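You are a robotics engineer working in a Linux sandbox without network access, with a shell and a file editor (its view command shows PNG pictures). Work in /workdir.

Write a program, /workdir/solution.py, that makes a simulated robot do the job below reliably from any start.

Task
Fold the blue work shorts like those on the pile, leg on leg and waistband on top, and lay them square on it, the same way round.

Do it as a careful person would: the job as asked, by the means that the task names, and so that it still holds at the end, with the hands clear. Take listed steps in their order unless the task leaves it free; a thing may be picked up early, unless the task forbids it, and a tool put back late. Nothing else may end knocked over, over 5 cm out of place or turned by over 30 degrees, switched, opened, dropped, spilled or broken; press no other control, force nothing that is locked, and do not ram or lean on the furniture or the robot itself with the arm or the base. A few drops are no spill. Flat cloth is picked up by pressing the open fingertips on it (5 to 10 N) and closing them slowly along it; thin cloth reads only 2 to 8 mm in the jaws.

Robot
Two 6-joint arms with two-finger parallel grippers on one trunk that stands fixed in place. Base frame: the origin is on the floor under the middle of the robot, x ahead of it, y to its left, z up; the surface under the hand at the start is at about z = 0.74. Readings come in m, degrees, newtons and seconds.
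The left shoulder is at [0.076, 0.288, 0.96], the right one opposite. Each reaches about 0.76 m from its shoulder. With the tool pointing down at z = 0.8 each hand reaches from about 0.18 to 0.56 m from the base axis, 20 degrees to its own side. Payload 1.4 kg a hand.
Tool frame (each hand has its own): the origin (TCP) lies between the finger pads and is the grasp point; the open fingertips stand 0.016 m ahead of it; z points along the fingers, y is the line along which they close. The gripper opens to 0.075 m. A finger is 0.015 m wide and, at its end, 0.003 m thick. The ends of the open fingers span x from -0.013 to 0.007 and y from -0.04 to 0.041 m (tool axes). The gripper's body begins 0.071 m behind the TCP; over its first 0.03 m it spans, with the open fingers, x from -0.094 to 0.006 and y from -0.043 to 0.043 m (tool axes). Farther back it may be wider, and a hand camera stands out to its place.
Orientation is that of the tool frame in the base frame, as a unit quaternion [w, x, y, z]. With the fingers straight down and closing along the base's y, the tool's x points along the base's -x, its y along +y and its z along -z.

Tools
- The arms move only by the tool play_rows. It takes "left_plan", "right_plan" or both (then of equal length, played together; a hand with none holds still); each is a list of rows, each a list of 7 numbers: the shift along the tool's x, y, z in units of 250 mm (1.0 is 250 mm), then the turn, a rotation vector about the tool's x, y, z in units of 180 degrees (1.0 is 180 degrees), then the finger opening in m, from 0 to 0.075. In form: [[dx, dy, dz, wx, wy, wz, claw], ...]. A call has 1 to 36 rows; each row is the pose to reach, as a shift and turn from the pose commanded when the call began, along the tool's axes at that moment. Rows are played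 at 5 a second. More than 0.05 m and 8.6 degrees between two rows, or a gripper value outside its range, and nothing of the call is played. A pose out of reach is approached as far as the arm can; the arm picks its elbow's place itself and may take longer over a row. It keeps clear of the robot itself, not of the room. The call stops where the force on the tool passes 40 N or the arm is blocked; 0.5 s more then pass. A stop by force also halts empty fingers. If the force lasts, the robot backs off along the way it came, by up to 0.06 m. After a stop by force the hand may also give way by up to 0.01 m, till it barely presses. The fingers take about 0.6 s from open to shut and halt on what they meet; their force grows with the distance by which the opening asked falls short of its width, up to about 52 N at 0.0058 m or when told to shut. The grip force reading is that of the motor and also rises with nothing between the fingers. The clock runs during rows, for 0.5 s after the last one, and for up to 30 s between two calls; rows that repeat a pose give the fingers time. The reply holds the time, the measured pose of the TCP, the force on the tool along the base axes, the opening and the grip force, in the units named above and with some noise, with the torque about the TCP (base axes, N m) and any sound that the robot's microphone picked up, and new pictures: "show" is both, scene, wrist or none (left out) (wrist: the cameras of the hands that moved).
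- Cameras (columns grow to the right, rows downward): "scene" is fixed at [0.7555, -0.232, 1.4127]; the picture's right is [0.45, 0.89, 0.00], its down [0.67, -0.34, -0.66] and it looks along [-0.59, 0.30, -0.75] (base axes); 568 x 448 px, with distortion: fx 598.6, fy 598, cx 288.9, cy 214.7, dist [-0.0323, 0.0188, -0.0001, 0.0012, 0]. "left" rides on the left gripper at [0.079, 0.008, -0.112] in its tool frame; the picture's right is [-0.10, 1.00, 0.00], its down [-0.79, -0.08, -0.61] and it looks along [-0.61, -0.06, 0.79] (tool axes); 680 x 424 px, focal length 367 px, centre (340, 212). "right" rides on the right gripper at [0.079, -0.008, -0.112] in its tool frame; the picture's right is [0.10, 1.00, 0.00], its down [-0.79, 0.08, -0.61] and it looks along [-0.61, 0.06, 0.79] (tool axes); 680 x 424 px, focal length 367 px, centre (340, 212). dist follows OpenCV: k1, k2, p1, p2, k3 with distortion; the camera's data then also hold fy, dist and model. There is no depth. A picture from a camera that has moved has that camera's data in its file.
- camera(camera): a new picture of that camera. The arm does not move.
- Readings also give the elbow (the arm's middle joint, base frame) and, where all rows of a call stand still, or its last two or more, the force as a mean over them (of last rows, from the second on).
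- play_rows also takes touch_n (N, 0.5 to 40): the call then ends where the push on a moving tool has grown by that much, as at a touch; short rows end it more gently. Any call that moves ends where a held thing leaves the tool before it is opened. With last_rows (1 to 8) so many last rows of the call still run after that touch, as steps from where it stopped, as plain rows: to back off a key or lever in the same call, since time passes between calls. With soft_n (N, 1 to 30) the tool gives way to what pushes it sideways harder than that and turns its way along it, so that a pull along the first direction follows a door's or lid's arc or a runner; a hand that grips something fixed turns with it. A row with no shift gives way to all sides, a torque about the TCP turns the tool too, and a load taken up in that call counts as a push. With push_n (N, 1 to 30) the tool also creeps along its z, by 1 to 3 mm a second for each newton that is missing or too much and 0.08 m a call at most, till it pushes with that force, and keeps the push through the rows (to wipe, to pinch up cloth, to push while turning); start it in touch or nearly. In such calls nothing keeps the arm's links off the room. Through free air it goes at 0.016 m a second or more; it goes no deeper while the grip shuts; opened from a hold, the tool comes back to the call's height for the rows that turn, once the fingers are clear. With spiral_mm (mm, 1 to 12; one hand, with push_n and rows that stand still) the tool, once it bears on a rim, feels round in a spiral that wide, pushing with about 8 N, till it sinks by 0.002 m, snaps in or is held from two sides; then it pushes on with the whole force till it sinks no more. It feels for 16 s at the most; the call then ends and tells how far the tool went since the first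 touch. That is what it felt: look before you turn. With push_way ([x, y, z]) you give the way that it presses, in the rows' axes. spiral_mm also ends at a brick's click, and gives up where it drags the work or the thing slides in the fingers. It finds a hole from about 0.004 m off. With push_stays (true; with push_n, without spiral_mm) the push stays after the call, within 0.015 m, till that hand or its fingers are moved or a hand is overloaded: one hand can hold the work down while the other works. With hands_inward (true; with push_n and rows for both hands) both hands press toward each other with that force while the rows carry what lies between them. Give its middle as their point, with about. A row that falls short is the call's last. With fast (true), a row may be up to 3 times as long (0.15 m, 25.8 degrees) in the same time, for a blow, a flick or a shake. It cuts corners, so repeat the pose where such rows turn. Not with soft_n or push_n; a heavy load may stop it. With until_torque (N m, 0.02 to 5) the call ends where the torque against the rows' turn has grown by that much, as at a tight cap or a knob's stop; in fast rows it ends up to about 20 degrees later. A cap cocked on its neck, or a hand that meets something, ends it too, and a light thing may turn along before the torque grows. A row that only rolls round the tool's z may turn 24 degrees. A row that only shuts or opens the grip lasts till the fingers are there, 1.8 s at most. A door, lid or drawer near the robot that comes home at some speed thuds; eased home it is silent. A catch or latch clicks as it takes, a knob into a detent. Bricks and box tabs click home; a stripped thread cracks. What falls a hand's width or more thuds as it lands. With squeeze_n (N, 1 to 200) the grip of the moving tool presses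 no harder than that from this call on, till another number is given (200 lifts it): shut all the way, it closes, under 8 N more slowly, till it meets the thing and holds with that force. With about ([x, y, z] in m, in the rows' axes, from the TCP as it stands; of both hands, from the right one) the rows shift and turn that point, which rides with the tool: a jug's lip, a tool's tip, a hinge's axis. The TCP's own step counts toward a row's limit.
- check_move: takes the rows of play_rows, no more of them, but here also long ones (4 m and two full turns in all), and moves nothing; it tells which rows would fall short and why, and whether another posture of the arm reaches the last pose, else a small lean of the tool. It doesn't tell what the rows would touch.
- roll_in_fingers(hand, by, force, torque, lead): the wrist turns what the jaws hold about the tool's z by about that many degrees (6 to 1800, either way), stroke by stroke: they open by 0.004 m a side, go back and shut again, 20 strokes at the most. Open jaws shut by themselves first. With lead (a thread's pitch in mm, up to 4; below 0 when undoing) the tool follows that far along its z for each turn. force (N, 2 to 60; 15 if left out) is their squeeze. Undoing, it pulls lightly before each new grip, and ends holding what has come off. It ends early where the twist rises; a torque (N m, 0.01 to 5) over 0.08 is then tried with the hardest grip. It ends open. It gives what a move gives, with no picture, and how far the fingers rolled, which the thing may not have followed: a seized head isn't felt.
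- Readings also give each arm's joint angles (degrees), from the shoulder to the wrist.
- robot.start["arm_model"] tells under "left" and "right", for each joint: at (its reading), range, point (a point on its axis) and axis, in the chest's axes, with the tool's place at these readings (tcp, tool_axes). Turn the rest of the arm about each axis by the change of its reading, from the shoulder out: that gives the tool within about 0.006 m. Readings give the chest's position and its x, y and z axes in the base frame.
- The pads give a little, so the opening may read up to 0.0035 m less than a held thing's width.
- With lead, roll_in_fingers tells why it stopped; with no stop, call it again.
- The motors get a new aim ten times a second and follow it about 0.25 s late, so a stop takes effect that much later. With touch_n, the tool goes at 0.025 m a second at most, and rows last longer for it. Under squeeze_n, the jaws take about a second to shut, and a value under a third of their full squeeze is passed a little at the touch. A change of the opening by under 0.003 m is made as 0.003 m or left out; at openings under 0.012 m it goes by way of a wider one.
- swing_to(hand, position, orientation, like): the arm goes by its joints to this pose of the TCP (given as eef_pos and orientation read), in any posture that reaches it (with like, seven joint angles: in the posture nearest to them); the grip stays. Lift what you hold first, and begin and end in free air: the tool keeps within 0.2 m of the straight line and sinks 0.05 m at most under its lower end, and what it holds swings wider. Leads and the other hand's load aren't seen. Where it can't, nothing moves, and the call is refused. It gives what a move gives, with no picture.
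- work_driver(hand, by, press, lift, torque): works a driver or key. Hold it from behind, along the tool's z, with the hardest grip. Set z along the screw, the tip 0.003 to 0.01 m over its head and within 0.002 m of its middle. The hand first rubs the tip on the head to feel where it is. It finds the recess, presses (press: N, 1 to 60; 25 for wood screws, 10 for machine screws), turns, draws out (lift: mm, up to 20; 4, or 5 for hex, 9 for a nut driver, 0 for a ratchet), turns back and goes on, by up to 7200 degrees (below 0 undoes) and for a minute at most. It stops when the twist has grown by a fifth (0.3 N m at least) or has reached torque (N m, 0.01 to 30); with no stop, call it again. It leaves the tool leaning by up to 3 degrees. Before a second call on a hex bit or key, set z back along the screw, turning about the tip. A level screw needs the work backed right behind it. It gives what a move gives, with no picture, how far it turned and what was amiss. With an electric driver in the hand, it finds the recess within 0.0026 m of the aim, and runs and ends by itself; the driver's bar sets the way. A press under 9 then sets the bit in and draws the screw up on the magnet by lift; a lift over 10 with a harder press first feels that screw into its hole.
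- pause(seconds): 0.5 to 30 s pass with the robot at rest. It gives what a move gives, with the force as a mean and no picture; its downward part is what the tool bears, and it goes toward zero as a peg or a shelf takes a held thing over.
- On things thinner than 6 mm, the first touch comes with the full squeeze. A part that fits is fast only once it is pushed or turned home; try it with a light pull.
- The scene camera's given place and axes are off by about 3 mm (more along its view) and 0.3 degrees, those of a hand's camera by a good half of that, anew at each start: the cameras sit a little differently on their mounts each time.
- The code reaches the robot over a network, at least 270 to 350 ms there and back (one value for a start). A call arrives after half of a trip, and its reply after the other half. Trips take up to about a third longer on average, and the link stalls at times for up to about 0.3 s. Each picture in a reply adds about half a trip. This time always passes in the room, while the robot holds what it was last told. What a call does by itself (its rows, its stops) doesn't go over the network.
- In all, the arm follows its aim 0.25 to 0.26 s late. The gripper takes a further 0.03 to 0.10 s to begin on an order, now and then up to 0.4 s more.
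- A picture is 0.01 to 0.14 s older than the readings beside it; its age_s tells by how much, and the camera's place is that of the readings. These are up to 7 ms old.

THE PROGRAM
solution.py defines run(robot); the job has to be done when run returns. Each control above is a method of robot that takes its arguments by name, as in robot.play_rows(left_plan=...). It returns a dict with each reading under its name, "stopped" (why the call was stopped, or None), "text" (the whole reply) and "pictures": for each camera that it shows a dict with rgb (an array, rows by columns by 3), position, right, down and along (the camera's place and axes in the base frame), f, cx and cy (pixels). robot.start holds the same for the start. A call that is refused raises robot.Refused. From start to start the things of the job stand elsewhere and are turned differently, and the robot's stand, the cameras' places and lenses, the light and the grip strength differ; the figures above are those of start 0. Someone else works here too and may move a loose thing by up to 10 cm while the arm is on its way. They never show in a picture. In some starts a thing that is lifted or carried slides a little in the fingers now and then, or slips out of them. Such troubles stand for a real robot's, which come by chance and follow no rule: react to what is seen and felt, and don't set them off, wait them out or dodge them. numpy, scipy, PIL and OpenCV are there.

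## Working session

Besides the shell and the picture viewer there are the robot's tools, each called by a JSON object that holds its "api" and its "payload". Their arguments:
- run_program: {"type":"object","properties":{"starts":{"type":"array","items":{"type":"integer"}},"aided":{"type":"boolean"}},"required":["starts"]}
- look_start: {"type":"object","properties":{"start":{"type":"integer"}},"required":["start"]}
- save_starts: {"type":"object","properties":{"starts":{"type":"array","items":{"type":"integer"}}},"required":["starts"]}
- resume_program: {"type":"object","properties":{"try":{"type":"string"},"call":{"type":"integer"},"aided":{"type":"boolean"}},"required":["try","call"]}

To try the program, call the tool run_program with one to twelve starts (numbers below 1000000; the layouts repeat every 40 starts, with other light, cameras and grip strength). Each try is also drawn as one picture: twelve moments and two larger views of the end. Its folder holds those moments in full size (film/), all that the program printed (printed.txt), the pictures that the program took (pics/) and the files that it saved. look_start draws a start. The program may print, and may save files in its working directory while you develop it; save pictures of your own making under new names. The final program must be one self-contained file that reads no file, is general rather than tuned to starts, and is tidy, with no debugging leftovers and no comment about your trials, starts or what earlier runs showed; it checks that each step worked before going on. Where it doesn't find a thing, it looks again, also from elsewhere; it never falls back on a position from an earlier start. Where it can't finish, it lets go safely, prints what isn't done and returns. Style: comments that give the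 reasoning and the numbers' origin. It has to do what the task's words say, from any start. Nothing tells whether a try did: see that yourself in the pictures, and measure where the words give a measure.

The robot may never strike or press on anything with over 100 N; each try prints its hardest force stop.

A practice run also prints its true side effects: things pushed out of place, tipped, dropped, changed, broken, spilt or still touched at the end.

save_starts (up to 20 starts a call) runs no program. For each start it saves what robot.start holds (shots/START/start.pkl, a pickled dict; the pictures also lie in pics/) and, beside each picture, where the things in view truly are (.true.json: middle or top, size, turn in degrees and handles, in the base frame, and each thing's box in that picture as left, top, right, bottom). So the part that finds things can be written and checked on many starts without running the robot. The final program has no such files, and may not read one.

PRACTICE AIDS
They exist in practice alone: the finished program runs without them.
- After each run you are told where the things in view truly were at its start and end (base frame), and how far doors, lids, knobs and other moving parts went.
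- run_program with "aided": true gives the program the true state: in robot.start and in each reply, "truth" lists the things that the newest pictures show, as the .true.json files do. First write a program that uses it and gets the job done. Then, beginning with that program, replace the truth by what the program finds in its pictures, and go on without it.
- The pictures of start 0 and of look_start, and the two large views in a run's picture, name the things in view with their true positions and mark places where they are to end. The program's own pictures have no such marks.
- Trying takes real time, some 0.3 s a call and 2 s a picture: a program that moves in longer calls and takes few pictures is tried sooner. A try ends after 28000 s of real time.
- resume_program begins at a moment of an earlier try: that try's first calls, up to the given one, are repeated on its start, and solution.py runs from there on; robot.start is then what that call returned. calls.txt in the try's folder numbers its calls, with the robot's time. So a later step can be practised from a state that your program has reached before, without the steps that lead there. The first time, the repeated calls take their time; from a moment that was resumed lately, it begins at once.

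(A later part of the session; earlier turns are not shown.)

View /workdir/pics/scenes0.png

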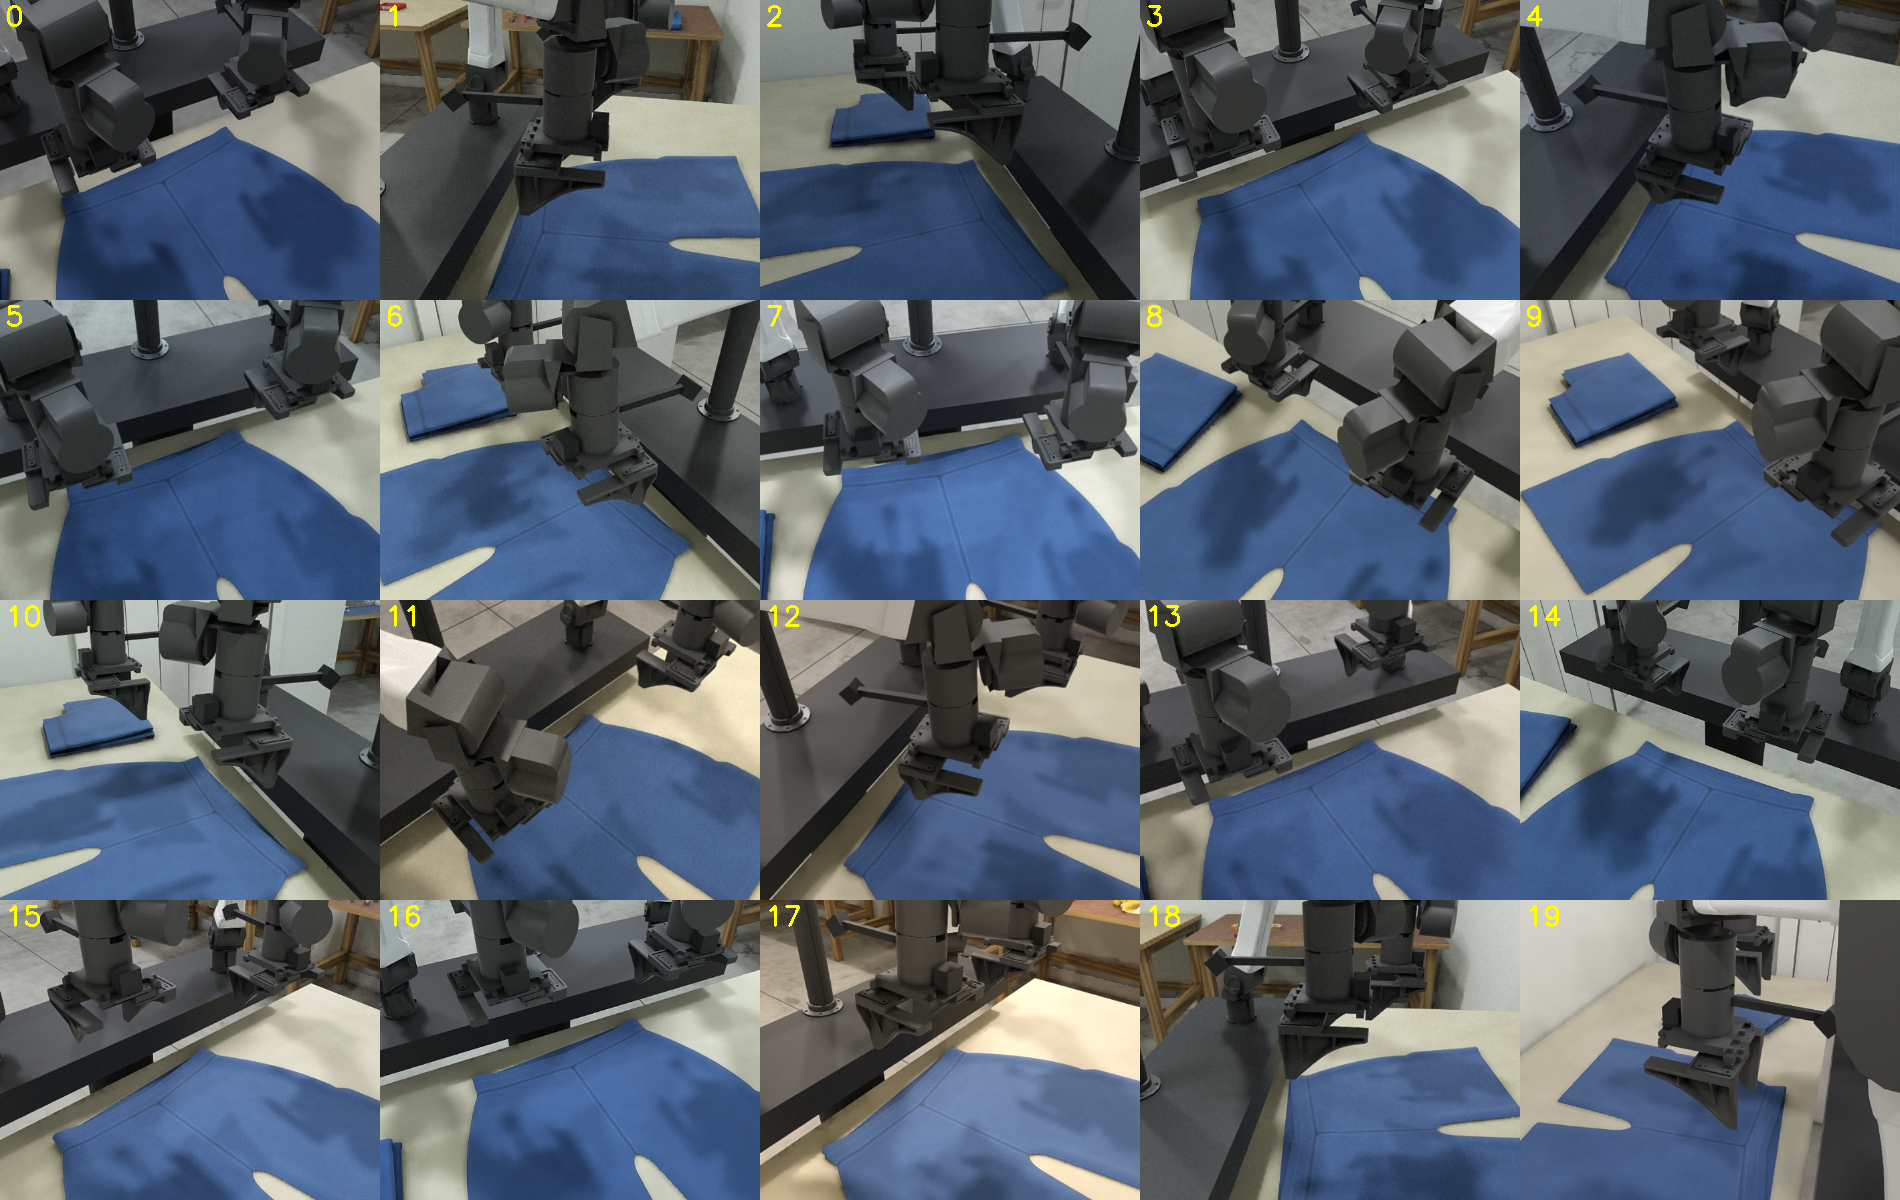

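```bash
cd /workdir; python3 -c "
import pickle,numpy as np,cv2
ims=[]
for s,(x0,y0) in [(9,(20,50)),(6,(10,70)),(10,(40,110)),(2,(80,90))]:
    d=pickle.load(open(f'shots/{s}/start.pkl','rb'))
    im=d['pictures']['scene']['rgb'][y0:y0+180,x0:x0+240,::-1]
    ims.append(cv2.resize(im,None,fx=4,fy=4,interpolation=cv2.INTER_CUBIC))
cv2.imwrite('pics/piles.png',np.vstack([np.hstack(ims[:2]),np.hstack(ims[2:])]))
"
```

```text
(no output)
```

View /workdir/pics/piles.png

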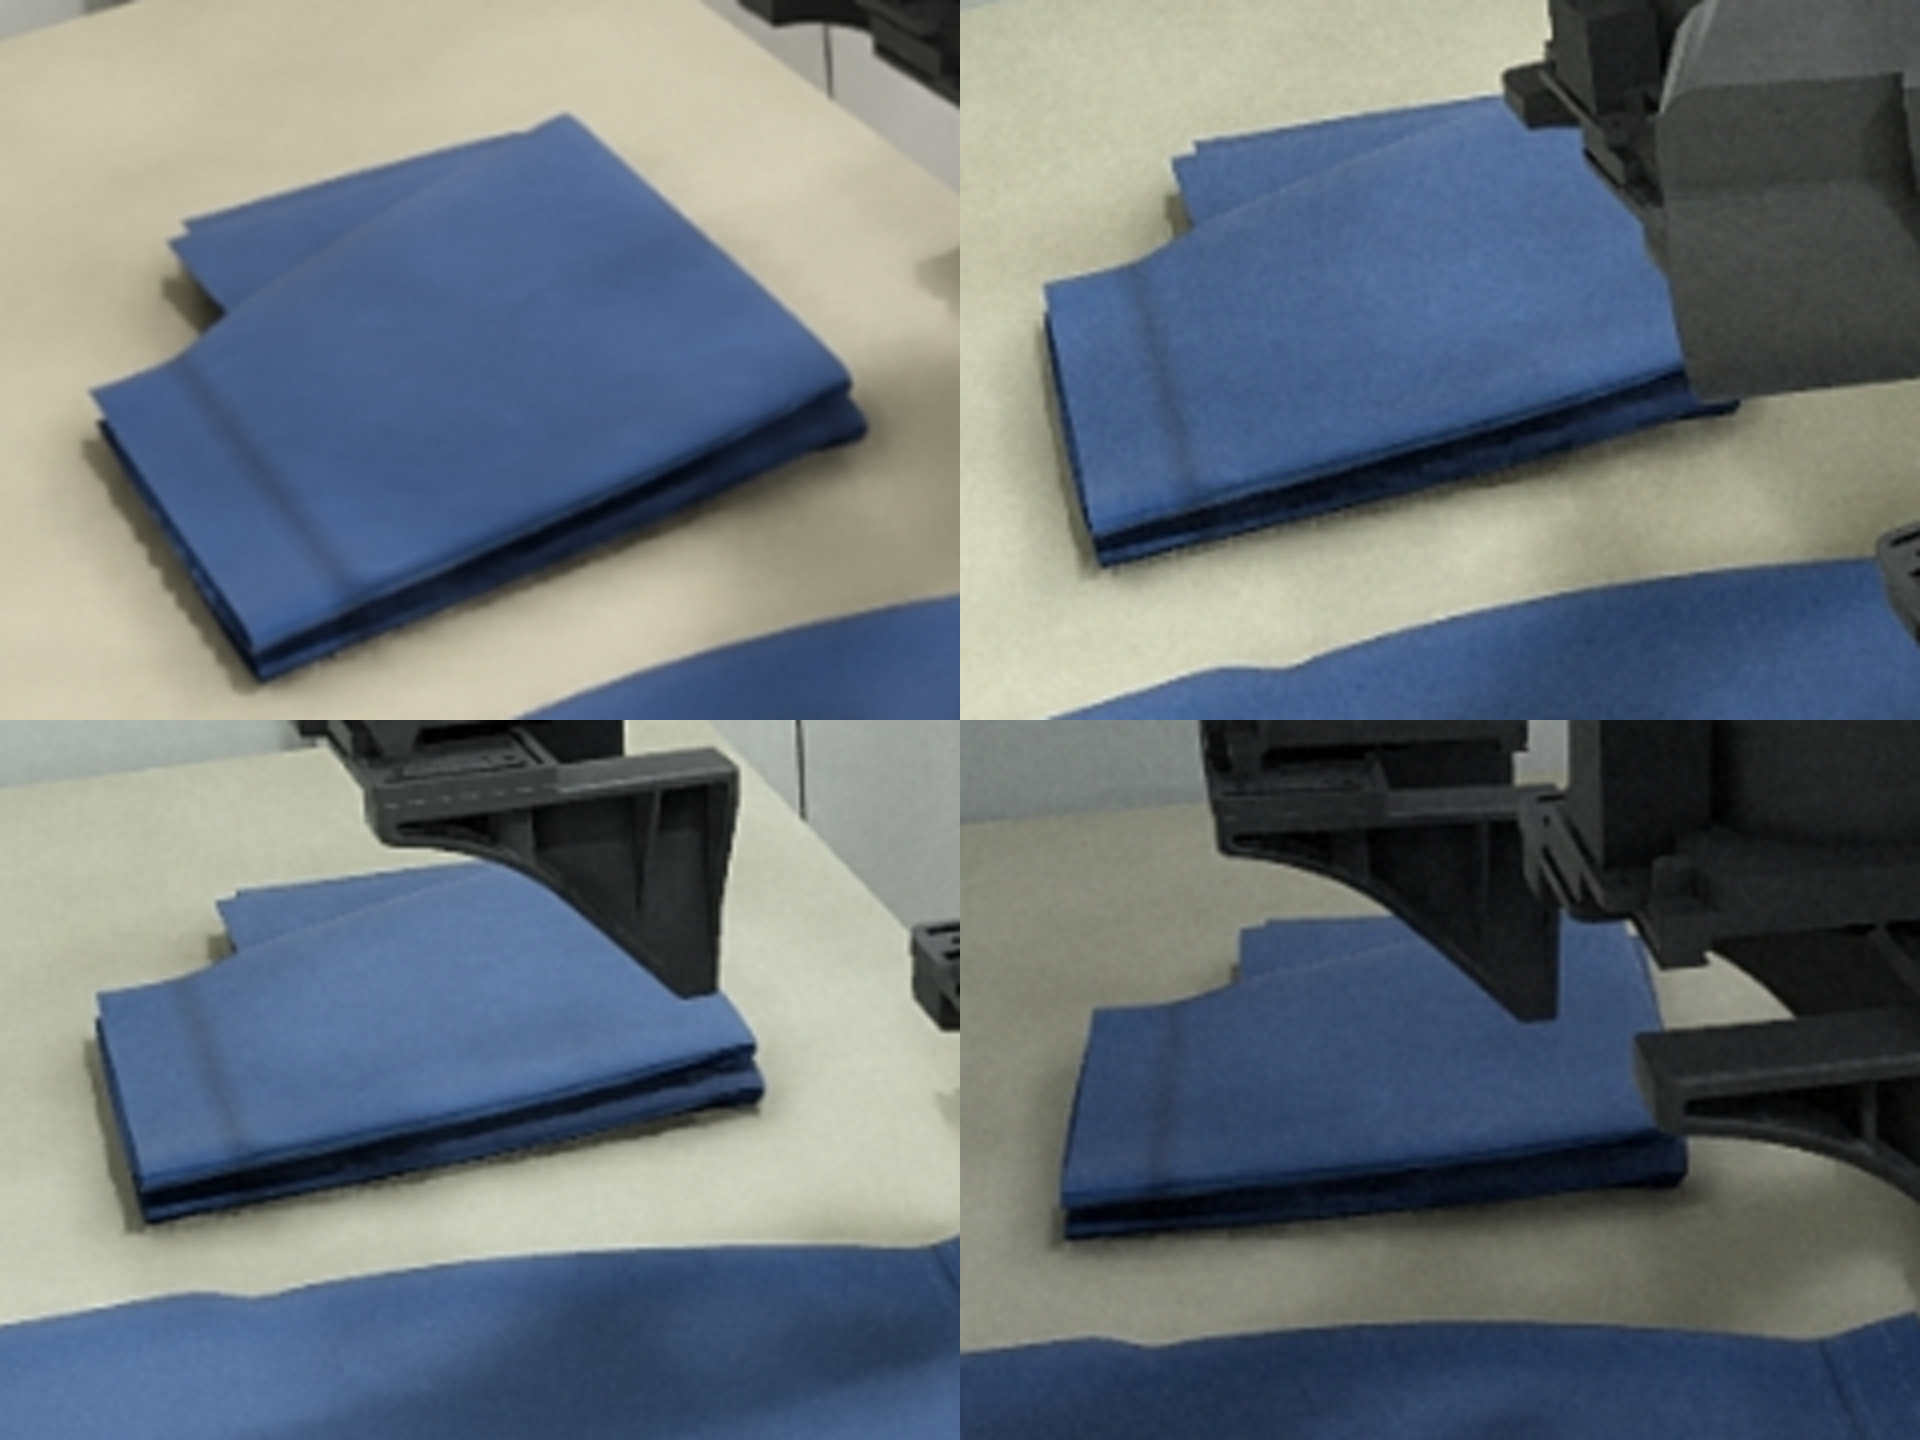

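View /workdir/pics/scenes1.png

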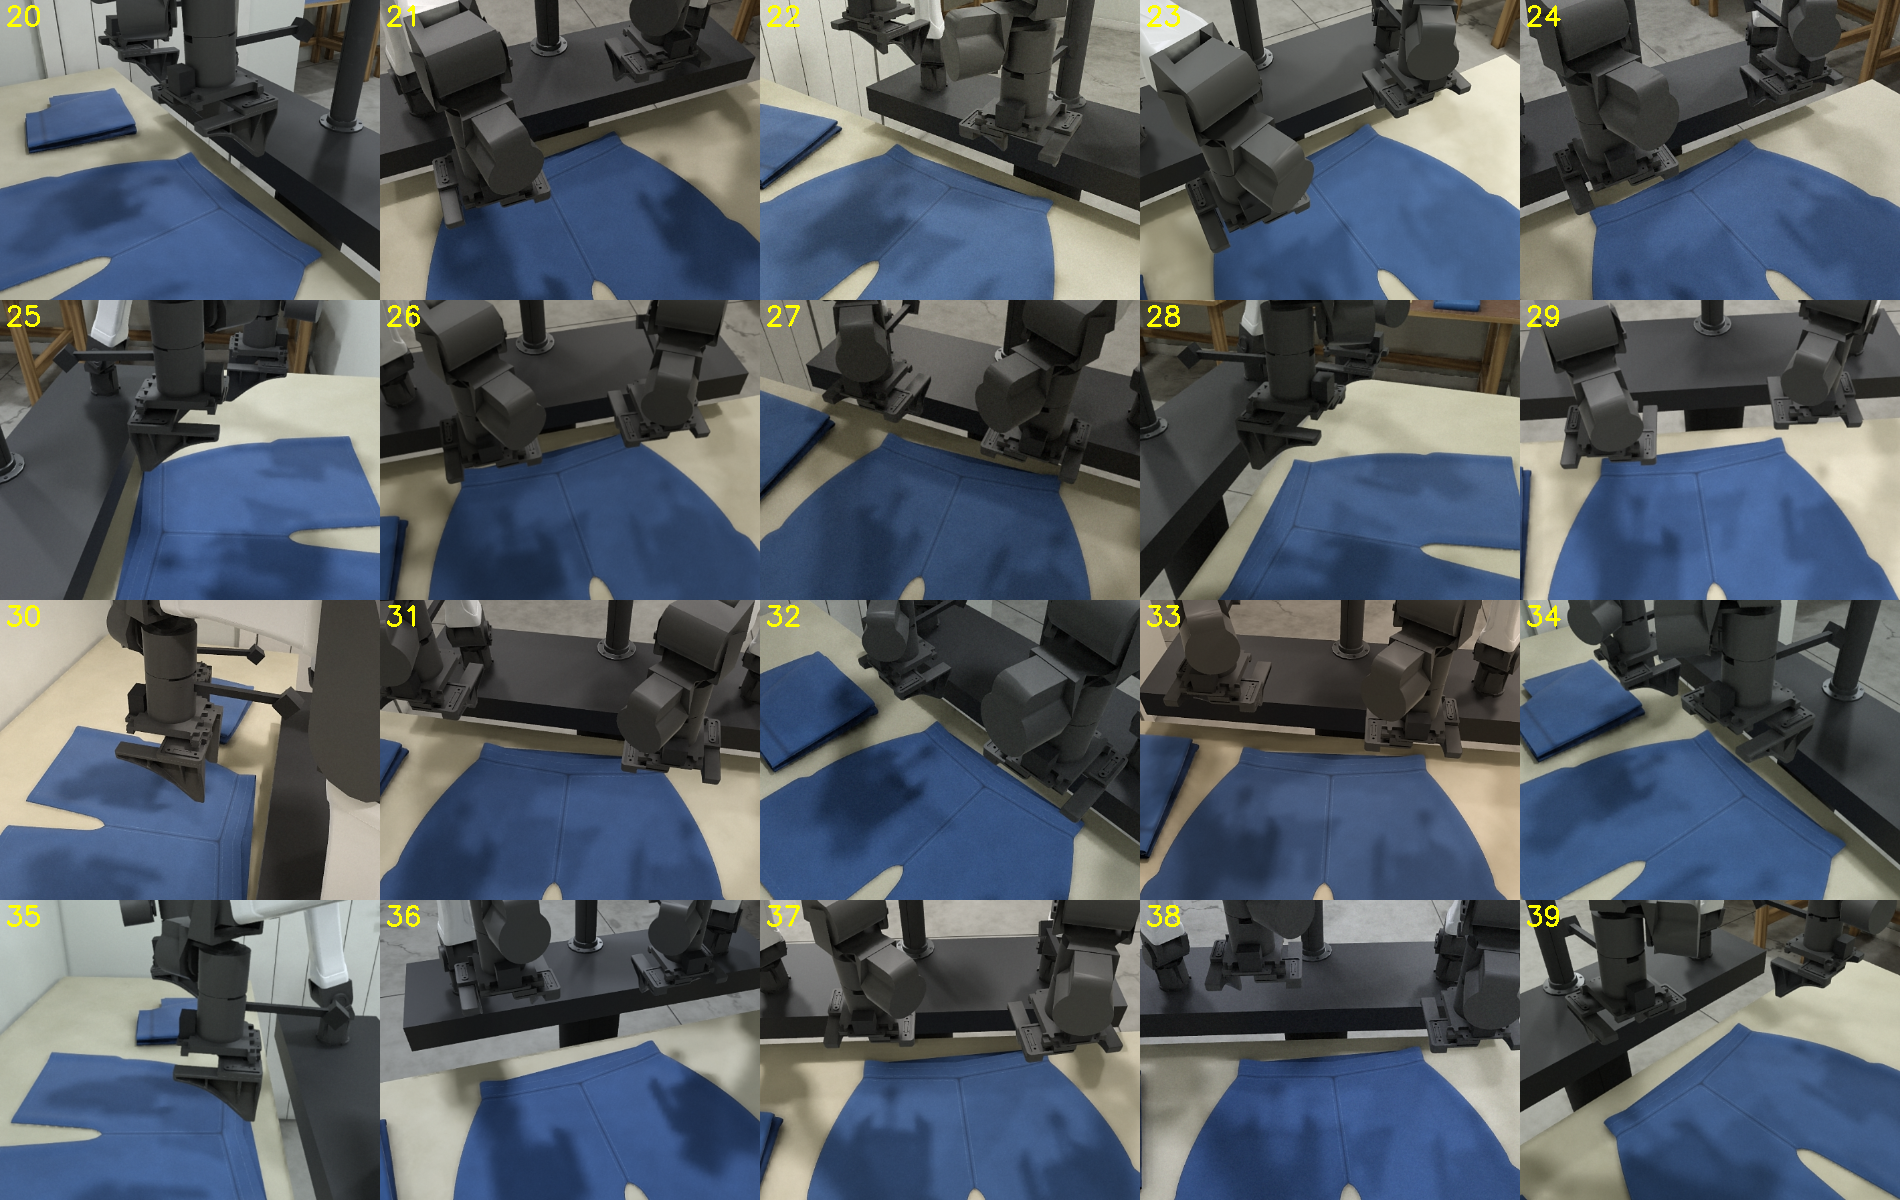

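```bash
cd /workdir; which gcc g++ cc clang tcc rustc go; python3 --version; pip list 2>/dev/null; mkdir -p dev; cat > dev/util.py <<'EOF'
import pickle,json,glob,numpy as np,cv2
def load(s): return pickle.load(open(f'/workdir/shots/{s}/start.pkl','rb'))
def truth(s):
    th={}
    for f in glob.glob(f'/workdir/shots/{s}/pics/*.true.json'):
        for t in json.load(open(f))['things']:
            th[(t['name'],tuple(t['centre']))]=t
    return list(th.values())
def project(p,P):
    P=np.asarray(P,float)
    d=P-np.asarray(p['position'])
    x=d@np.asarray(p['right']);y=d@np.asarray(p['down']);z=d@np.asarray(p['along'])
    zz=np.where(z>1e-3,z,np.nan)
    x=x/zz;y=y/zz
    if 'dist' in p:
        k1,k2,p1,p2,k3=p['dist'];r2=x*x+y*y
        k=1+k1*r2+k2*r2*r2+k3*r2**3
        x,y=x*k+2*p1*x*y+p2*(r2+2*x*x),y*k+p1*(r2+2*y*y)+2*p2*x*y
    return np.stack([p['f']*x+p['cx'],p.get('fy',p['f'])*y+p['cy']],-1)
def warp(p,P):
    uv=np.nan_to_num(project(p,P),nan=-1e4).astype(np.float32)
    return cv2.remap(np.ascontiguousarray(p['rgb'][:,:,::-1]),uv[...,0],uv[...,1],cv2.INTER_LINEAR)
def ortho(p,z=0.745,x=(0.05,0.9),y=(-0.9,0.7),res=0.001):
    X,Y=np.meshgrid(np.arange(x[1],x[0],-res),np.arange(y[1],y[0],-res),indexing='ij')
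    return warp(p,np.stack([X,Y,np.full_like(X,z)],-1))
EOF
cat > dev/a1.py <<'EOF'
from util import *
ims=[];pil=[]
for s in range(40):
    d=load(s);T=truth(s)
    t=[t for t in T if 'own_corners' in t][0]
    c=np.array(t['own_corners']);o=(c[2]+c[3])/2;v=c[2]-c[3];v[2]=0;v/=np.linalg.norm(v);u=np.array([v[1],-v[0],0]);o[2]=0.747
    U,V=np.meshgrid(np.arange(0.65,-0.15,-0.001),np.arange(0.45,-0.45,-0.001),indexing='ij')
    im=warp(d['pictures']['scene'],o+U[...,None]*u+V[...,None]*v).astype(float)
    b=im.sum(-1)
    ok=(b>330)|((im[...,0]>1.35*im[...,2])&(b>60))
    im[~ok]=np.nan
    ims.append(im.astype(np.float32))
    ps=[t for t in T if 'size' in t]
    if ps:
        t=max(ps,key=lambda t:t['centre'][2]);a=np.radians(t['yaw']+90)
        u=np.array([np.cos(a),np.sin(a),0]);v=np.array([-u[1],u[0],0]);o=np.array(t['centre']);o[2]=0.772
        U,V=np.meshgrid(np.arange(0.2,-0.2,-0.001),np.arange(0.225,-0.225,-0.001),indexing='ij')
        if s in (2,6,9,10,32,34,8,30): 
            im=warp(d['pictures']['scene'],o+U[...,None]*u+V[...,None]*v)
            cv2.rectangle(im,(225-158,200-139),(225+158,200+139),(0,0,255),1)
            pil.append(im)
m=np.nan_to_num(np.nanmedian(np.array(ims),0)).astype(np.uint8)
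for k in range(0,800,50): cv2.line(m,(0,k),(900,k),(0,0,0),1); cv2.putText(m,'%.2f'%(0.65-k/1000),(0,k),0,0.4,(0,0,255))
for k in range(0,900,50): cv2.line(m,(k,0),(k,800),(0,0,0),1); cv2.putText(m,'%.2f'%(0.45-k/1000),(k,790),0,0.4,(0,0,255))
cv2.imwrite('/workdir/pics/shape.png',m)
cv2.imwrite('/workdir/pics/pileo.png',np.vstack([np.hstack(pil[:4]),np.hstack(pil[4:8])]))
EOF
cd dev; python3 a1.py 2>&1 | tail -3
```

```text
Python 3.13.15
/workdir/dev/a1.py:22: RuntimeWarning: All-NaN slice encountered
  m=np.nan_to_num(np.nanmedian(np.array(ims),0)).astype(np.uint8)which: no gcc in (/usr/local/sbin:/usr/local/bin:/usr/sbin:/usr/bin:/sbin:/bin)
which: no g++ in (/usr/local/sbin:/usr/local/bin:/usr/sbin:/usr/bin:/sbin:/bin)
which: no cc in (/usr/local/sbin:/usr/local/bin:/usr/sbin:/usr/bin:/sbin:/bin)
which: no clang in (/usr/local/sbin:/usr/local/bin:/usr/sbin:/usr/bin:/sbin:/bin)
which: no tcc in (/usr/local/sbin:/usr/local/bin:/usr/sbin:/usr/bin:/sbin:/bin)
which: no rustc in (/usr/local/sbin:/usr/local/bin:/usr/sbin:/usr/bin:/sbin:/bin)
which: no go in (/usr/local/sbin:/usr/local/bin:/usr/sbin:/usr/bin:/sbin:/bin)
```

View /workdir/pics/shape.png

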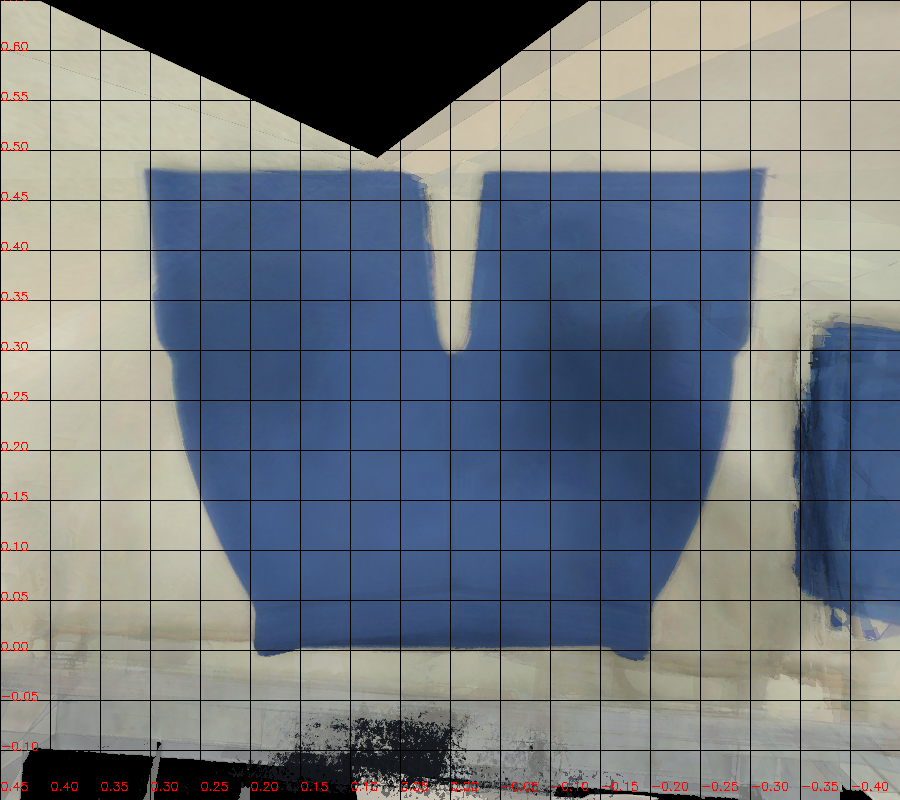

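View /workdir/pics/pileo.png

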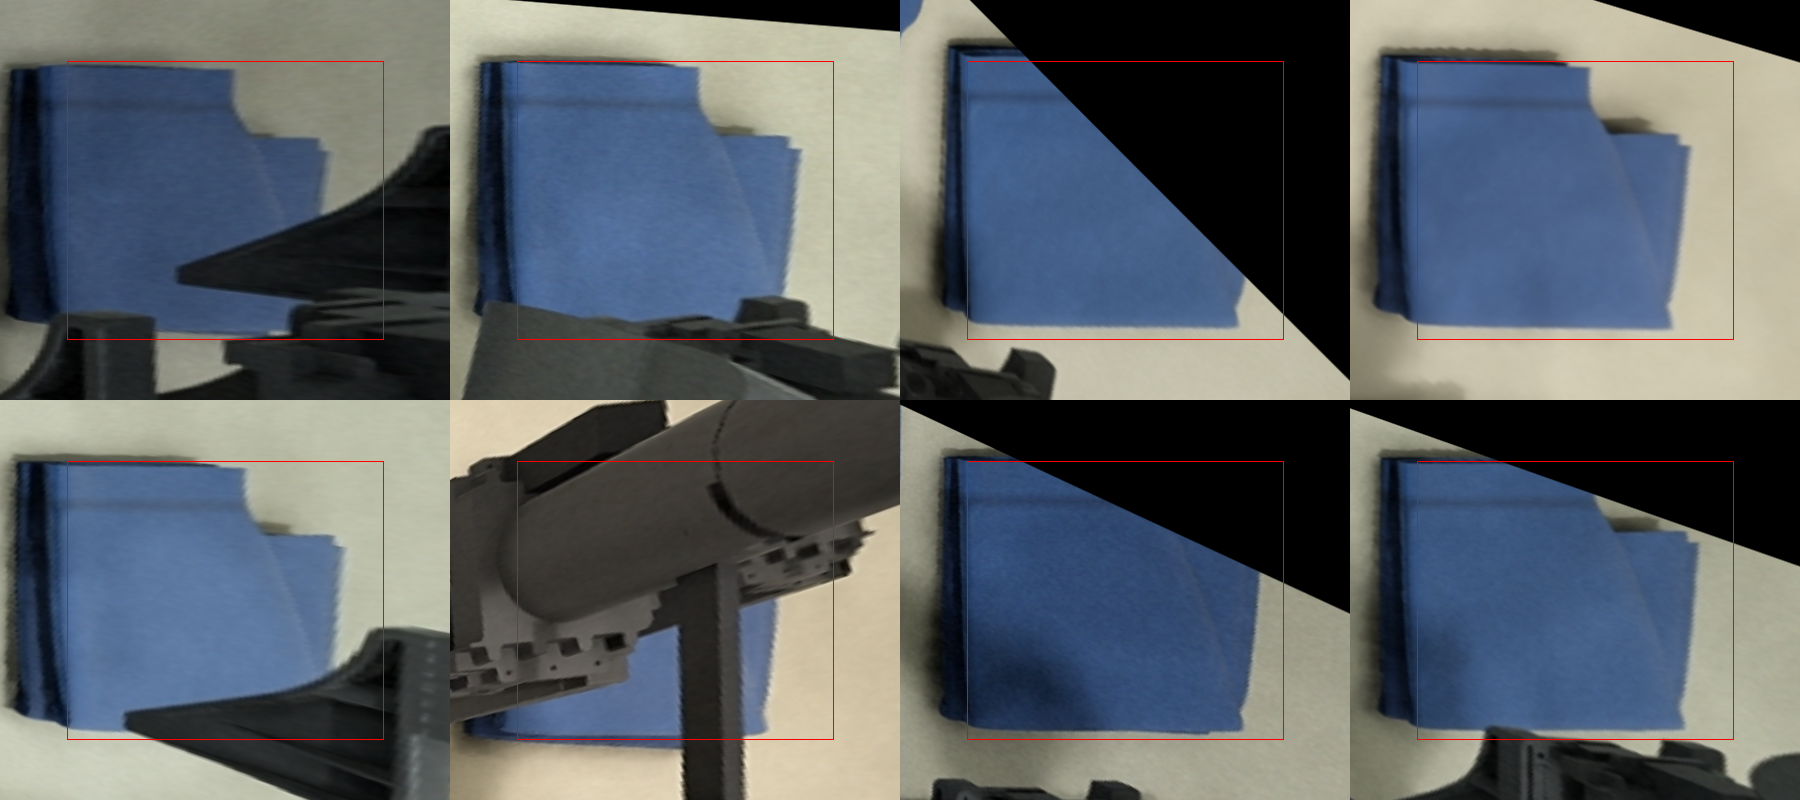

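```bash
cd /workdir/dev; cat > kin.py <<'EOF'
import numpy as np
from scipy.spatial.transform import Rotation as Rot
from util import load
def rv(v): return Rot.from_rotvec(v).as_matrix()
class Arm:
    def __init__(s,m,chest=np.array([0,0,0.96])):
        s.idx=[0,1,3,4,5,6]
        s.at=np.radians(np.array(m['at']))[s.idx];s.rng=np.radians(np.array(m['range']))[s.idx]
        s.pt=np.array(m['point'])[s.idx]+chest;s.ax=np.array(m['axis'])[s.idx];s.ax/=np.linalg.norm(s.ax,axis=1)[:,None]
        s.tcp=np.array(m['tcp'])+chest;s.R=Rot.from_matrix(np.array(m['tool_axes']).T).as_matrix()
    def fk(s,q,full=False):
        R=np.eye(3);t=np.zeros(3);pts=[];axs=[]
        for i in range(6):
            pts.append(R@s.pt[i]+t);axs.append(R@s.ax[i])
            Ri=rv(s.ax[i]*(q[i]-s.at[i]));t=t+R@(s.pt[i]-Ri@s.pt[i]);R=R@Ri
        if full: return R@s.tcp+t,R@s.R,np.array(pts),np.array(axs)
        return R@s.tcp+t,R@s.R
    def ik(s,p,R,q=None,it=60):
        q=s.at.copy() if q is None else q.copy()
        for _ in range(it):
            pp,RR,pts,axs=s.fk(q,True)
            e=np.r_[p-pp,0.3*Rot.from_matrix(R@RR.T).as_rotvec()]
            if np.linalg.norm(e)<1e-4: break
            J=np.vstack([np.cross(axs,pp-pts).T,0.3*axs.T])
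            dq=J.T@np.linalg.solve(J@J.T+1e-4*np.eye(6),e)
            dq*=min(1,0.4/np.abs(dq).max())
            lo=s.rng[:,0].copy();lo[2]=np.radians(16)
            q=np.clip(q+dq,lo,s.rng[:,1])
        return q,np.linalg.norm(e)
DOWN=np.diag([-1.,1,-1])
def Rz(a): return rv([0,0,np.radians(a)])
def pose(yaw,tilt=0,toward=None):
    toward=yaw if toward is None else toward
    a=np.radians(toward)
    return rv(np.radians(tilt)*np.array([np.sin(a),-np.cos(a),0]))@Rz(yaw)@DOWN
if __name__=='__main__':
    d=load(0);L=Arm(d['arm_model']['left']);R=Arm(d['arm_model']['right'])
    print(L.fk(L.at),d['arm_model']['left']['tool_axes'])
    for z in (0.756,0.85,0.95,1.05,1.15,1.25):
      for yaw in (0,90):
        out=[]
        for tilt in (-30,-15,0,15,30,40,60,90):
            ok=[]
            q=None
            for r in np.arange(0.0,0.85,0.01):
                qq,e=L.ik(np.array([0.06+r,0.3,z]),pose(yaw,tilt,0),np.radians([0,20,90,70,90,0]) if q is None else q,25)
                if e<1e-3: ok.append(r);q=qq
            out.append(f'{tilt}:{min(ok):.2f}-{max(ok):.2f}' if ok else f'{tilt}:none')
        print(z,yaw,' '.join(out))
EOF
time python3 kin.py
```

```text
(array([0.3263, 0.0768, 0.9524]), array([[-9.99983255e-01,  9.95992382e-04,  5.70059895e-03],
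       [ 1.00397217e-03,  9.99998520e-01,  1.39712526e-03],
       [-5.69919899e-03,  1.40282511e-03, -9.99982775e-01]])) [[-1.0, 0.001, -0.0057], [0.001, 1.0, 0.0014], [0.0057, 0.0014, -1.0]]
0.756 0 -30:0.00-0.35 -15:0.00-0.42 0:0.06-0.49 15:0.12-0.55 30:0.19-0.61 40:0.23-0.65 60:0.32-0.72 90:0.58-0.75
0.756 90 -30:0.00-0.38 -15:0.03-0.46 0:0.09-0.53 15:0.16-0.59 30:0.02-0.65 40:0.04-0.68 60:0.08-0.73 90:0.10-0.73
0.85 0 -30:0.00-0.31 -15:0.00-0.40 0:0.00-0.47 15:0.01-0.53 30:0.07-0.60 40:0.12-0.64 60:0.28-0.72 90:0.53-0.77
0.85 90 -30:0.00-0.33 -15:0.00-0.43 0:0.00-0.51 15:0.00-0.58 30:0.02-0.64 40:0.04-0.68 60:0.08-0.74 90:0.10-0.76
0.95 0 -30:0.04-0.17 -15:0.03-0.30 0:0.03-0.41 15:0.03-0.50 30:0.04-0.56 40:0.04-0.61 60:0.16-0.70 90:0.34-0.77
0.95 90 -30:none -15:0.08-0.32 0:0.06-0.45 15:0.07-0.54 30:0.09-0.61 40:0.11-0.65 60:0.14-0.73 90:0.10-0.77
1.05 0 -30:none -15:none 0:none 15:0.12-0.41 30:0.08-0.50 40:0.06-0.55 60:0.03-0.65 90:0.22-0.75
1.05 90 -30:none -15:none 0:none 15:0.15-0.46 30:0.12-0.55 40:0.13-0.60 60:0.15-0.69 90:0.22-0.76
1.15 0 -30:none -15:none 0:none 15:none 30:0.21-0.36 40:0.13-0.46 60:0.05-0.58 90:0.11-0.72
1.15 90 -30:none -15:none 0:none 15:none 30:0.21-0.45 40:0.17-0.52 60:0.16-0.63 90:0.17-0.73
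1.25 0 -30:none -15:none 0:none 15:none 30:none 40:none 60:0.13-0.46 90:0.00-0.65
1.25 90 -30:none -15:none 0:none 15:none 30:none 40:none 60:0.18-0.53 90:0.17-0.68
real	0m30.377s
user	0m30.401s
sys	0m0.060s
```

```bash
cd /workdir/dev; cat > lib0.py <<'EOF'
import time
import numpy as np
import cv2
from scipy.spatial.transform import Rotation as Rot, Slerp
HANDS=('left','right')
DOWN=np.diag([-1.,1,-1])
def rv(v): return Rot.from_rotvec(v).as_matrix()
def Rz(a): return rv([0,0,np.radians(a)])
def ori(yaw,tilt=0,toward=None):
    toward=yaw if toward is None else toward
    a=np.radians(toward)
    return rv(np.radians(tilt)*np.array([np.sin(a),-np.cos(a),0]))@Rz(yaw)@DOWN
def qmat(q): return Rot.from_quat([q[1],q[2],q[3],q[0]]).as_matrix()
def A(*x): return np.array(x,float)
np.set_printoptions(precision=4,suppress=True,linewidth=200)
class Bot:
    def __init__(s,robot):
        s.r=robot;s.last=robot.start;s.t0=time.time()
        s.cmd={h:s.pose(h) for h in HANDS};s.claw={h:float(s.last[h+'_finger_gap']) for h in HANDS}
        s.claw={h:(0.0 if v<0.012 else min(v,0.075)) for h,v in s.claw.items()}
        s.log=[];s.n=0
    def pose(s,h): return np.array(s.last[h+'_eef_pos']),qmat(s.last[h+'_orientation'])
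    def rep(s,tag,hands=HANDS):
        L=s.last
        for h in hands:
            p,R=s.pose(h);cp,cR=s.cmd[h]
            print(f"[{L['clock']:.1f}|{time.time()-s.t0:.0f}] {tag} {h} p={p} err={(p-cp)*1000} rot={np.degrees(Rot.from_matrix(R@cR.T).as_rotvec()).round(1)} F={L[h+'_wrist_force']} gap={L[h+'_finger_gap']} gf={L[h+'_grasp_force']} q={L[h+'_joint angles']} stop={L['stopped']}")
    def rows(s,h,poses):
        p0,R0=s.cmd[h]
        return [list(map(float,np.r_[R0.T@(p-p0)/0.25,Rot.from_matrix(R0.T@R).as_rotvec()/np.pi,c])) for p,R,c in poses]
    def play(s,paths,**kw):
        n=len(next(iter(paths.values())))
        for i in range(0,n,36):
            part={h:v[i:i+36] for h,v in paths.items()}
            s.last=s.r.play_rows(**{h+'_plan':s.rows(h,v) for h,v in part.items()},**kw)
            for h,v in part.items(): s.cmd[h]=v[-1][:2];s.claw[h]=v[-1][2]
            if s.last['stopped']:
                print('STOP',s.last['stopped'])
                for h in part: s.cmd[h]=s.pose(h)
                break
        return s.last
    def path(s,ways,step=0.04,turn=8,hold=0):
        # ways: hand -> list of (p,R,claw); equal lengths
        out={h:[] for h in ways};cur={h:(*s.cmd[h],s.claw[h]) for h in ways}
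        for k in range(len(next(iter(ways.values())))):
            nxt={}
            for h in ways:
                w=list(ways[h][k])+[None]*2
                nxt[h]=tuple(cur[h][i] if w[i] is None else w[i] for i in range(3))
            n=max(1,*[int(np.ceil(max(np.linalg.norm(nxt[h][0]-cur[h][0])/step,np.degrees(Rot.from_matrix(cur[h][1].T@nxt[h][1]).magnitude())/turn))) for h in ways])
            for h in ways:
                a,b=cur[h],nxt[h];w=Rot.from_matrix(a[1].T@b[1]).as_rotvec()
                for i in range(1,n+1):
                    t=i/n;out[h].append((a[0]+(b[0]-a[0])*t,a[1]@rv(w*t),a[2]+(b[2]-a[2])*t))
            cur=nxt
        for h in ways: out[h]+=[out[h][-1]]*hold
        return out
    def go(s,step=0.04,turn=8,hold=0,tag='go',left=None,right=None,**kw):
        ways={h:(w if isinstance(w,list) else [w]) for h,w in (('left',left),('right',right)) if w is not None}
        s.play(s.path(ways,step,turn,hold),**kw);s.rep(tag,list(ways));return s.last
    def snap(s,*cams):
        import pickle
        out=[]
        for c in cams:
            r=s.r.camera(camera=c);p=r['pictures'][c];out.append(p)
            pickle.dump({'pic':p,'read':{k:v for k,v in r.items() if k!='pictures'},'last':{k:v for k,v in s.last.items() if k!='pictures'}},open(f'snap{s.n:03d}_{c}.pkl','wb'));s.n+=1
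            if 'truth' in r:
                for t in r['truth']:
                    if 'own_corners' in t: print('  truth',{k:v for k,v in t.items() if k not in('box','name')})
        return out
def frame(truth):
    t=[t for t in truth if 'own_corners' in t][0]
    c=np.array(t['own_corners']);o=(c[2]+c[3])/2;v=c[2]-c[3];v[2]=0;v/=np.linalg.norm(v);u=np.array([v[1],-v[0],0]);o[2]=0
    return (lambda a,b,z: o+a*u+b*v+A(0,0,z)),np.degrees(np.arctan2(u[1],u[0]))
EOF
cat > e1.py <<'EOF'
def run(robot):
    b=Bot(robot);G,ang=frame(robot.start['truth'])
    print(robot.start['truth'])
    b.go(left=(A(0.30,0.25,1.10),ori(0,25)),right=(A(0.30,-0.25,1.10),ori(0,25)),hold=2)
    print(b.last['text'])
    b.snap('left','right','scene')
    b.go(left=(A(0.30,0.25,1.0),ori(0,0)),right=(A(0.30,-0.45,1.0),ori(0,0)),hold=2)
    b.snap('left','right','scene')
    # pinch the left side at mid length
    P=G(0.25,0.235,0.79)
    b.go(left=(P,ori(ang),0.05),right=(A(0.35,-0.1,0.92),ori(70,25)),hold=2)
    b.snap('left','right')
    r=b.go(left=(P-A(0,0,0.06),),touch_n=4,step=0.01)
    print(r['text'])
    b.snap('left')
    p,R=b.cmd['left']
    r=b.play({'left':[(p,R,0.05)]*5+[(p,R,c) for c in np.linspace(0.045,0,10)]+[(p,R,0.0)]*2},push_n=7)
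    print(r['text']);b.cmd['left']=b.pose('left');b.rep('pinched')
    b.snap('left','right','scene')
    p,R=b.cmd['left']
    b.go(left=(p+A(0,-0.02,0.08),),step=0.02,hold=2)
    b.snap('left','right','scene')
    b.go(left=(p+A(0,-0.12,0.19),),step=0.02,hold=2)
    b.snap('left','right','scene')
    b.go(left=(p+A(0,-0.235,0.22),),right=(A(0.35,-0.35,0.95),),step=0.02,hold=2)
    b.snap('left','right','scene')
    print(robot.check_move(left_plan=b.rows('left',[(A(0.9,0,0.9),R,0.0)]))['text'])
EOF
cat lib0.py e1.py > ../solution.py
```

```text
(no output)
```

{"api": "run_program", "payload": {"starts": [9], "aided": true}}

```text
start 9: the program ran to its end; ended at 35 s after 30 calls; force stops 0; side effects: work shorts is still touched; picture: runs/004_start9/film.png
truly, at the start (base frame, m): blue work shorts middle [0.426, 0.0, 0.743], its own corners (two of the hem, then the upper outer ends) [[0.685, -0.3, 0.746], [0.641, 0.333, 0.746], [0.171, 0.181, 0.747], [0.199, -0.211, 0.751]], the middle of its top edge [0.185, -0.017, 0.742], 100% lying open; folded blue shorts middle [0.402, -0.512, 0.764], turned -90.0 degrees; folded blue shorts middle [0.382, -0.513, 0.748], turned -93.0 degrees
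truly, at the end (base frame, m): blue work shorts middle [0.42, -0.027, 0.774], its own corners (two of the hem, then the upper outer ends) [[0.678, -0.286, 0.745], [0.409, 0.136, 0.75], [0.316, 0.138, 0.745], [0.203, -0.189, 0.752]], the middle of its top edge [0.191, 0.004, 0.742], 65% lying open; folded blue shorts middle [0.402, -0.512, 0.764], turned -90.0 degrees; folded blue shorts middle [0.382, -0.513, 0.748], turned -93.0 degrees
3, 28.3] stop=None
  truth {'centre': [0.42, -0.007, 0.771], 'corners': [[0.203, -0.189, 0.752], [0.678, -0.286, 0.745], [0.626, 0.145, 0.743], [0.268, 0.171, 0.748]], 'top_z': 0.925, 'own_corners': [[0.678, -0.286, 0.745], [0.402, 0.21, 0.746], [0.275, 0.177, 0.744], [0.203, -0.189, 0.752]], 'lies_open': 0.74, 'neck': [0.191, 0.004, 0.742]}
  truth {'centre': [0.42, -0.007, 0.771], 'corners': [[0.203, -0.189, 0.752], [0.678, -0.286, 0.745], [0.626, 0.145, 0.743], [0.268, 0.171, 0.748]], 'top_z': 0.925, 'own_corners': [[0.678, -0.286, 0.745], [0.402, 0.211, 0.746], [0.275, 0.177, 0.745], [0.203, -0.189, 0.752]], 'lies_open': 0.74, 'neck': [0.191, 0.004, 0.742]}
  truth {'centre': [0.42, -0.007, 0.771], 'corners': [[0.203, -0.189, 0.752], [0.678, -0.286, 0.745], [0.626, 0.145, 0.743], [0.268, 0.171, 0.748]], 'top_z': 0.925, 'own_corners': [[0.678, -0.286, 0.745], [0.402, 0.211, 0.746], [0.275, 0.177, 0.745], [0.203, -0.189, 0.752]], 'lies_open': 0.74, 'neck': [0.191, 0.004, 0.742]}
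[32.8|155] go left p=[0.4182 0.0509 0.9397] err=[ -1.2  52.8 -36.8] rot=[0.3 0.2 0.5] F=[5.9, -3.0, 0.7] gap=0.0038 gf=55.0 q=[31.2, 50.1, 0.0, 42.1, 87.5, 89.4, 35.6] stop=None
[32.8|155] go right p=[ 0.3468 -0.2549  0.9377] err=[ -3.2  95.1 -12.3] rot=[-0.5  0.5 -0.5] F=[0.8, 0.8, 0.4] gap=0.0749 gf=0.0 q=[3.8, -0.7, 0.0, 114.5, 56.0, 67.8, -63.7] stop=None
  truth {'centre': [0.42, -0.027, 0.774], 'corners': [[0.678, -0.286, 0.745], [0.632, 0.108, 0.742], [0.21, 0.073, 0.742], [0.203, -0.189, 0.752]], 'top_z': 0.936, 'own_corners': [[0.678, -0.286, 0.745], [0.411, 0.137, 0.75], [0.316, 0.138, 0.745], [0.203, -0.189, 0.752]], 'lies_open': 0.66, 'neck': [0.191, 0.004, 0.742]}
  truth {'centre': [0.42, -0.027, 0.774], 'corners': [[0.678, -0.286, 0.745], [0.632, 0.108, 0.742], [0.21, 0.073, 0.742], [0.203, -0.189, 0.752]], 'top_z': 0.936, 'own_corners': [[0.678, -0.286, 0.745], [0.409, 0.135, 0.749], [0.316, 0.138, 0.745], [0.203, -0.189, 0.752]], 'lies_open': 0.65, 'neck': [0.191, 0.004, 0.742]}
  truth {'centre': [0.42, -0.027, 0.774], 'corners': [[0.678, -0.286, 0.745], [0.632, 0.108, 0.742], [0.21, 0.073, 0.742], [0.203, -0.189, 0.752]], 'top_z': 0.936, 'own_corners': [[0.678, -0.286, 0.745], [0.411, 0.138, 0.75], [0.316, 0.138, 0.745], [0.203, -0.189, 0.752]], 'lies_open': 0.65, 'neck': [0.191, 0.004, 0.742]}
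left hand would fall short: row 1 (row 1: joint 4 at its end (1 is at the shoulder); short by 0.483 m and 0.0 degrees; no clear posture reaches the last pose from here)
```

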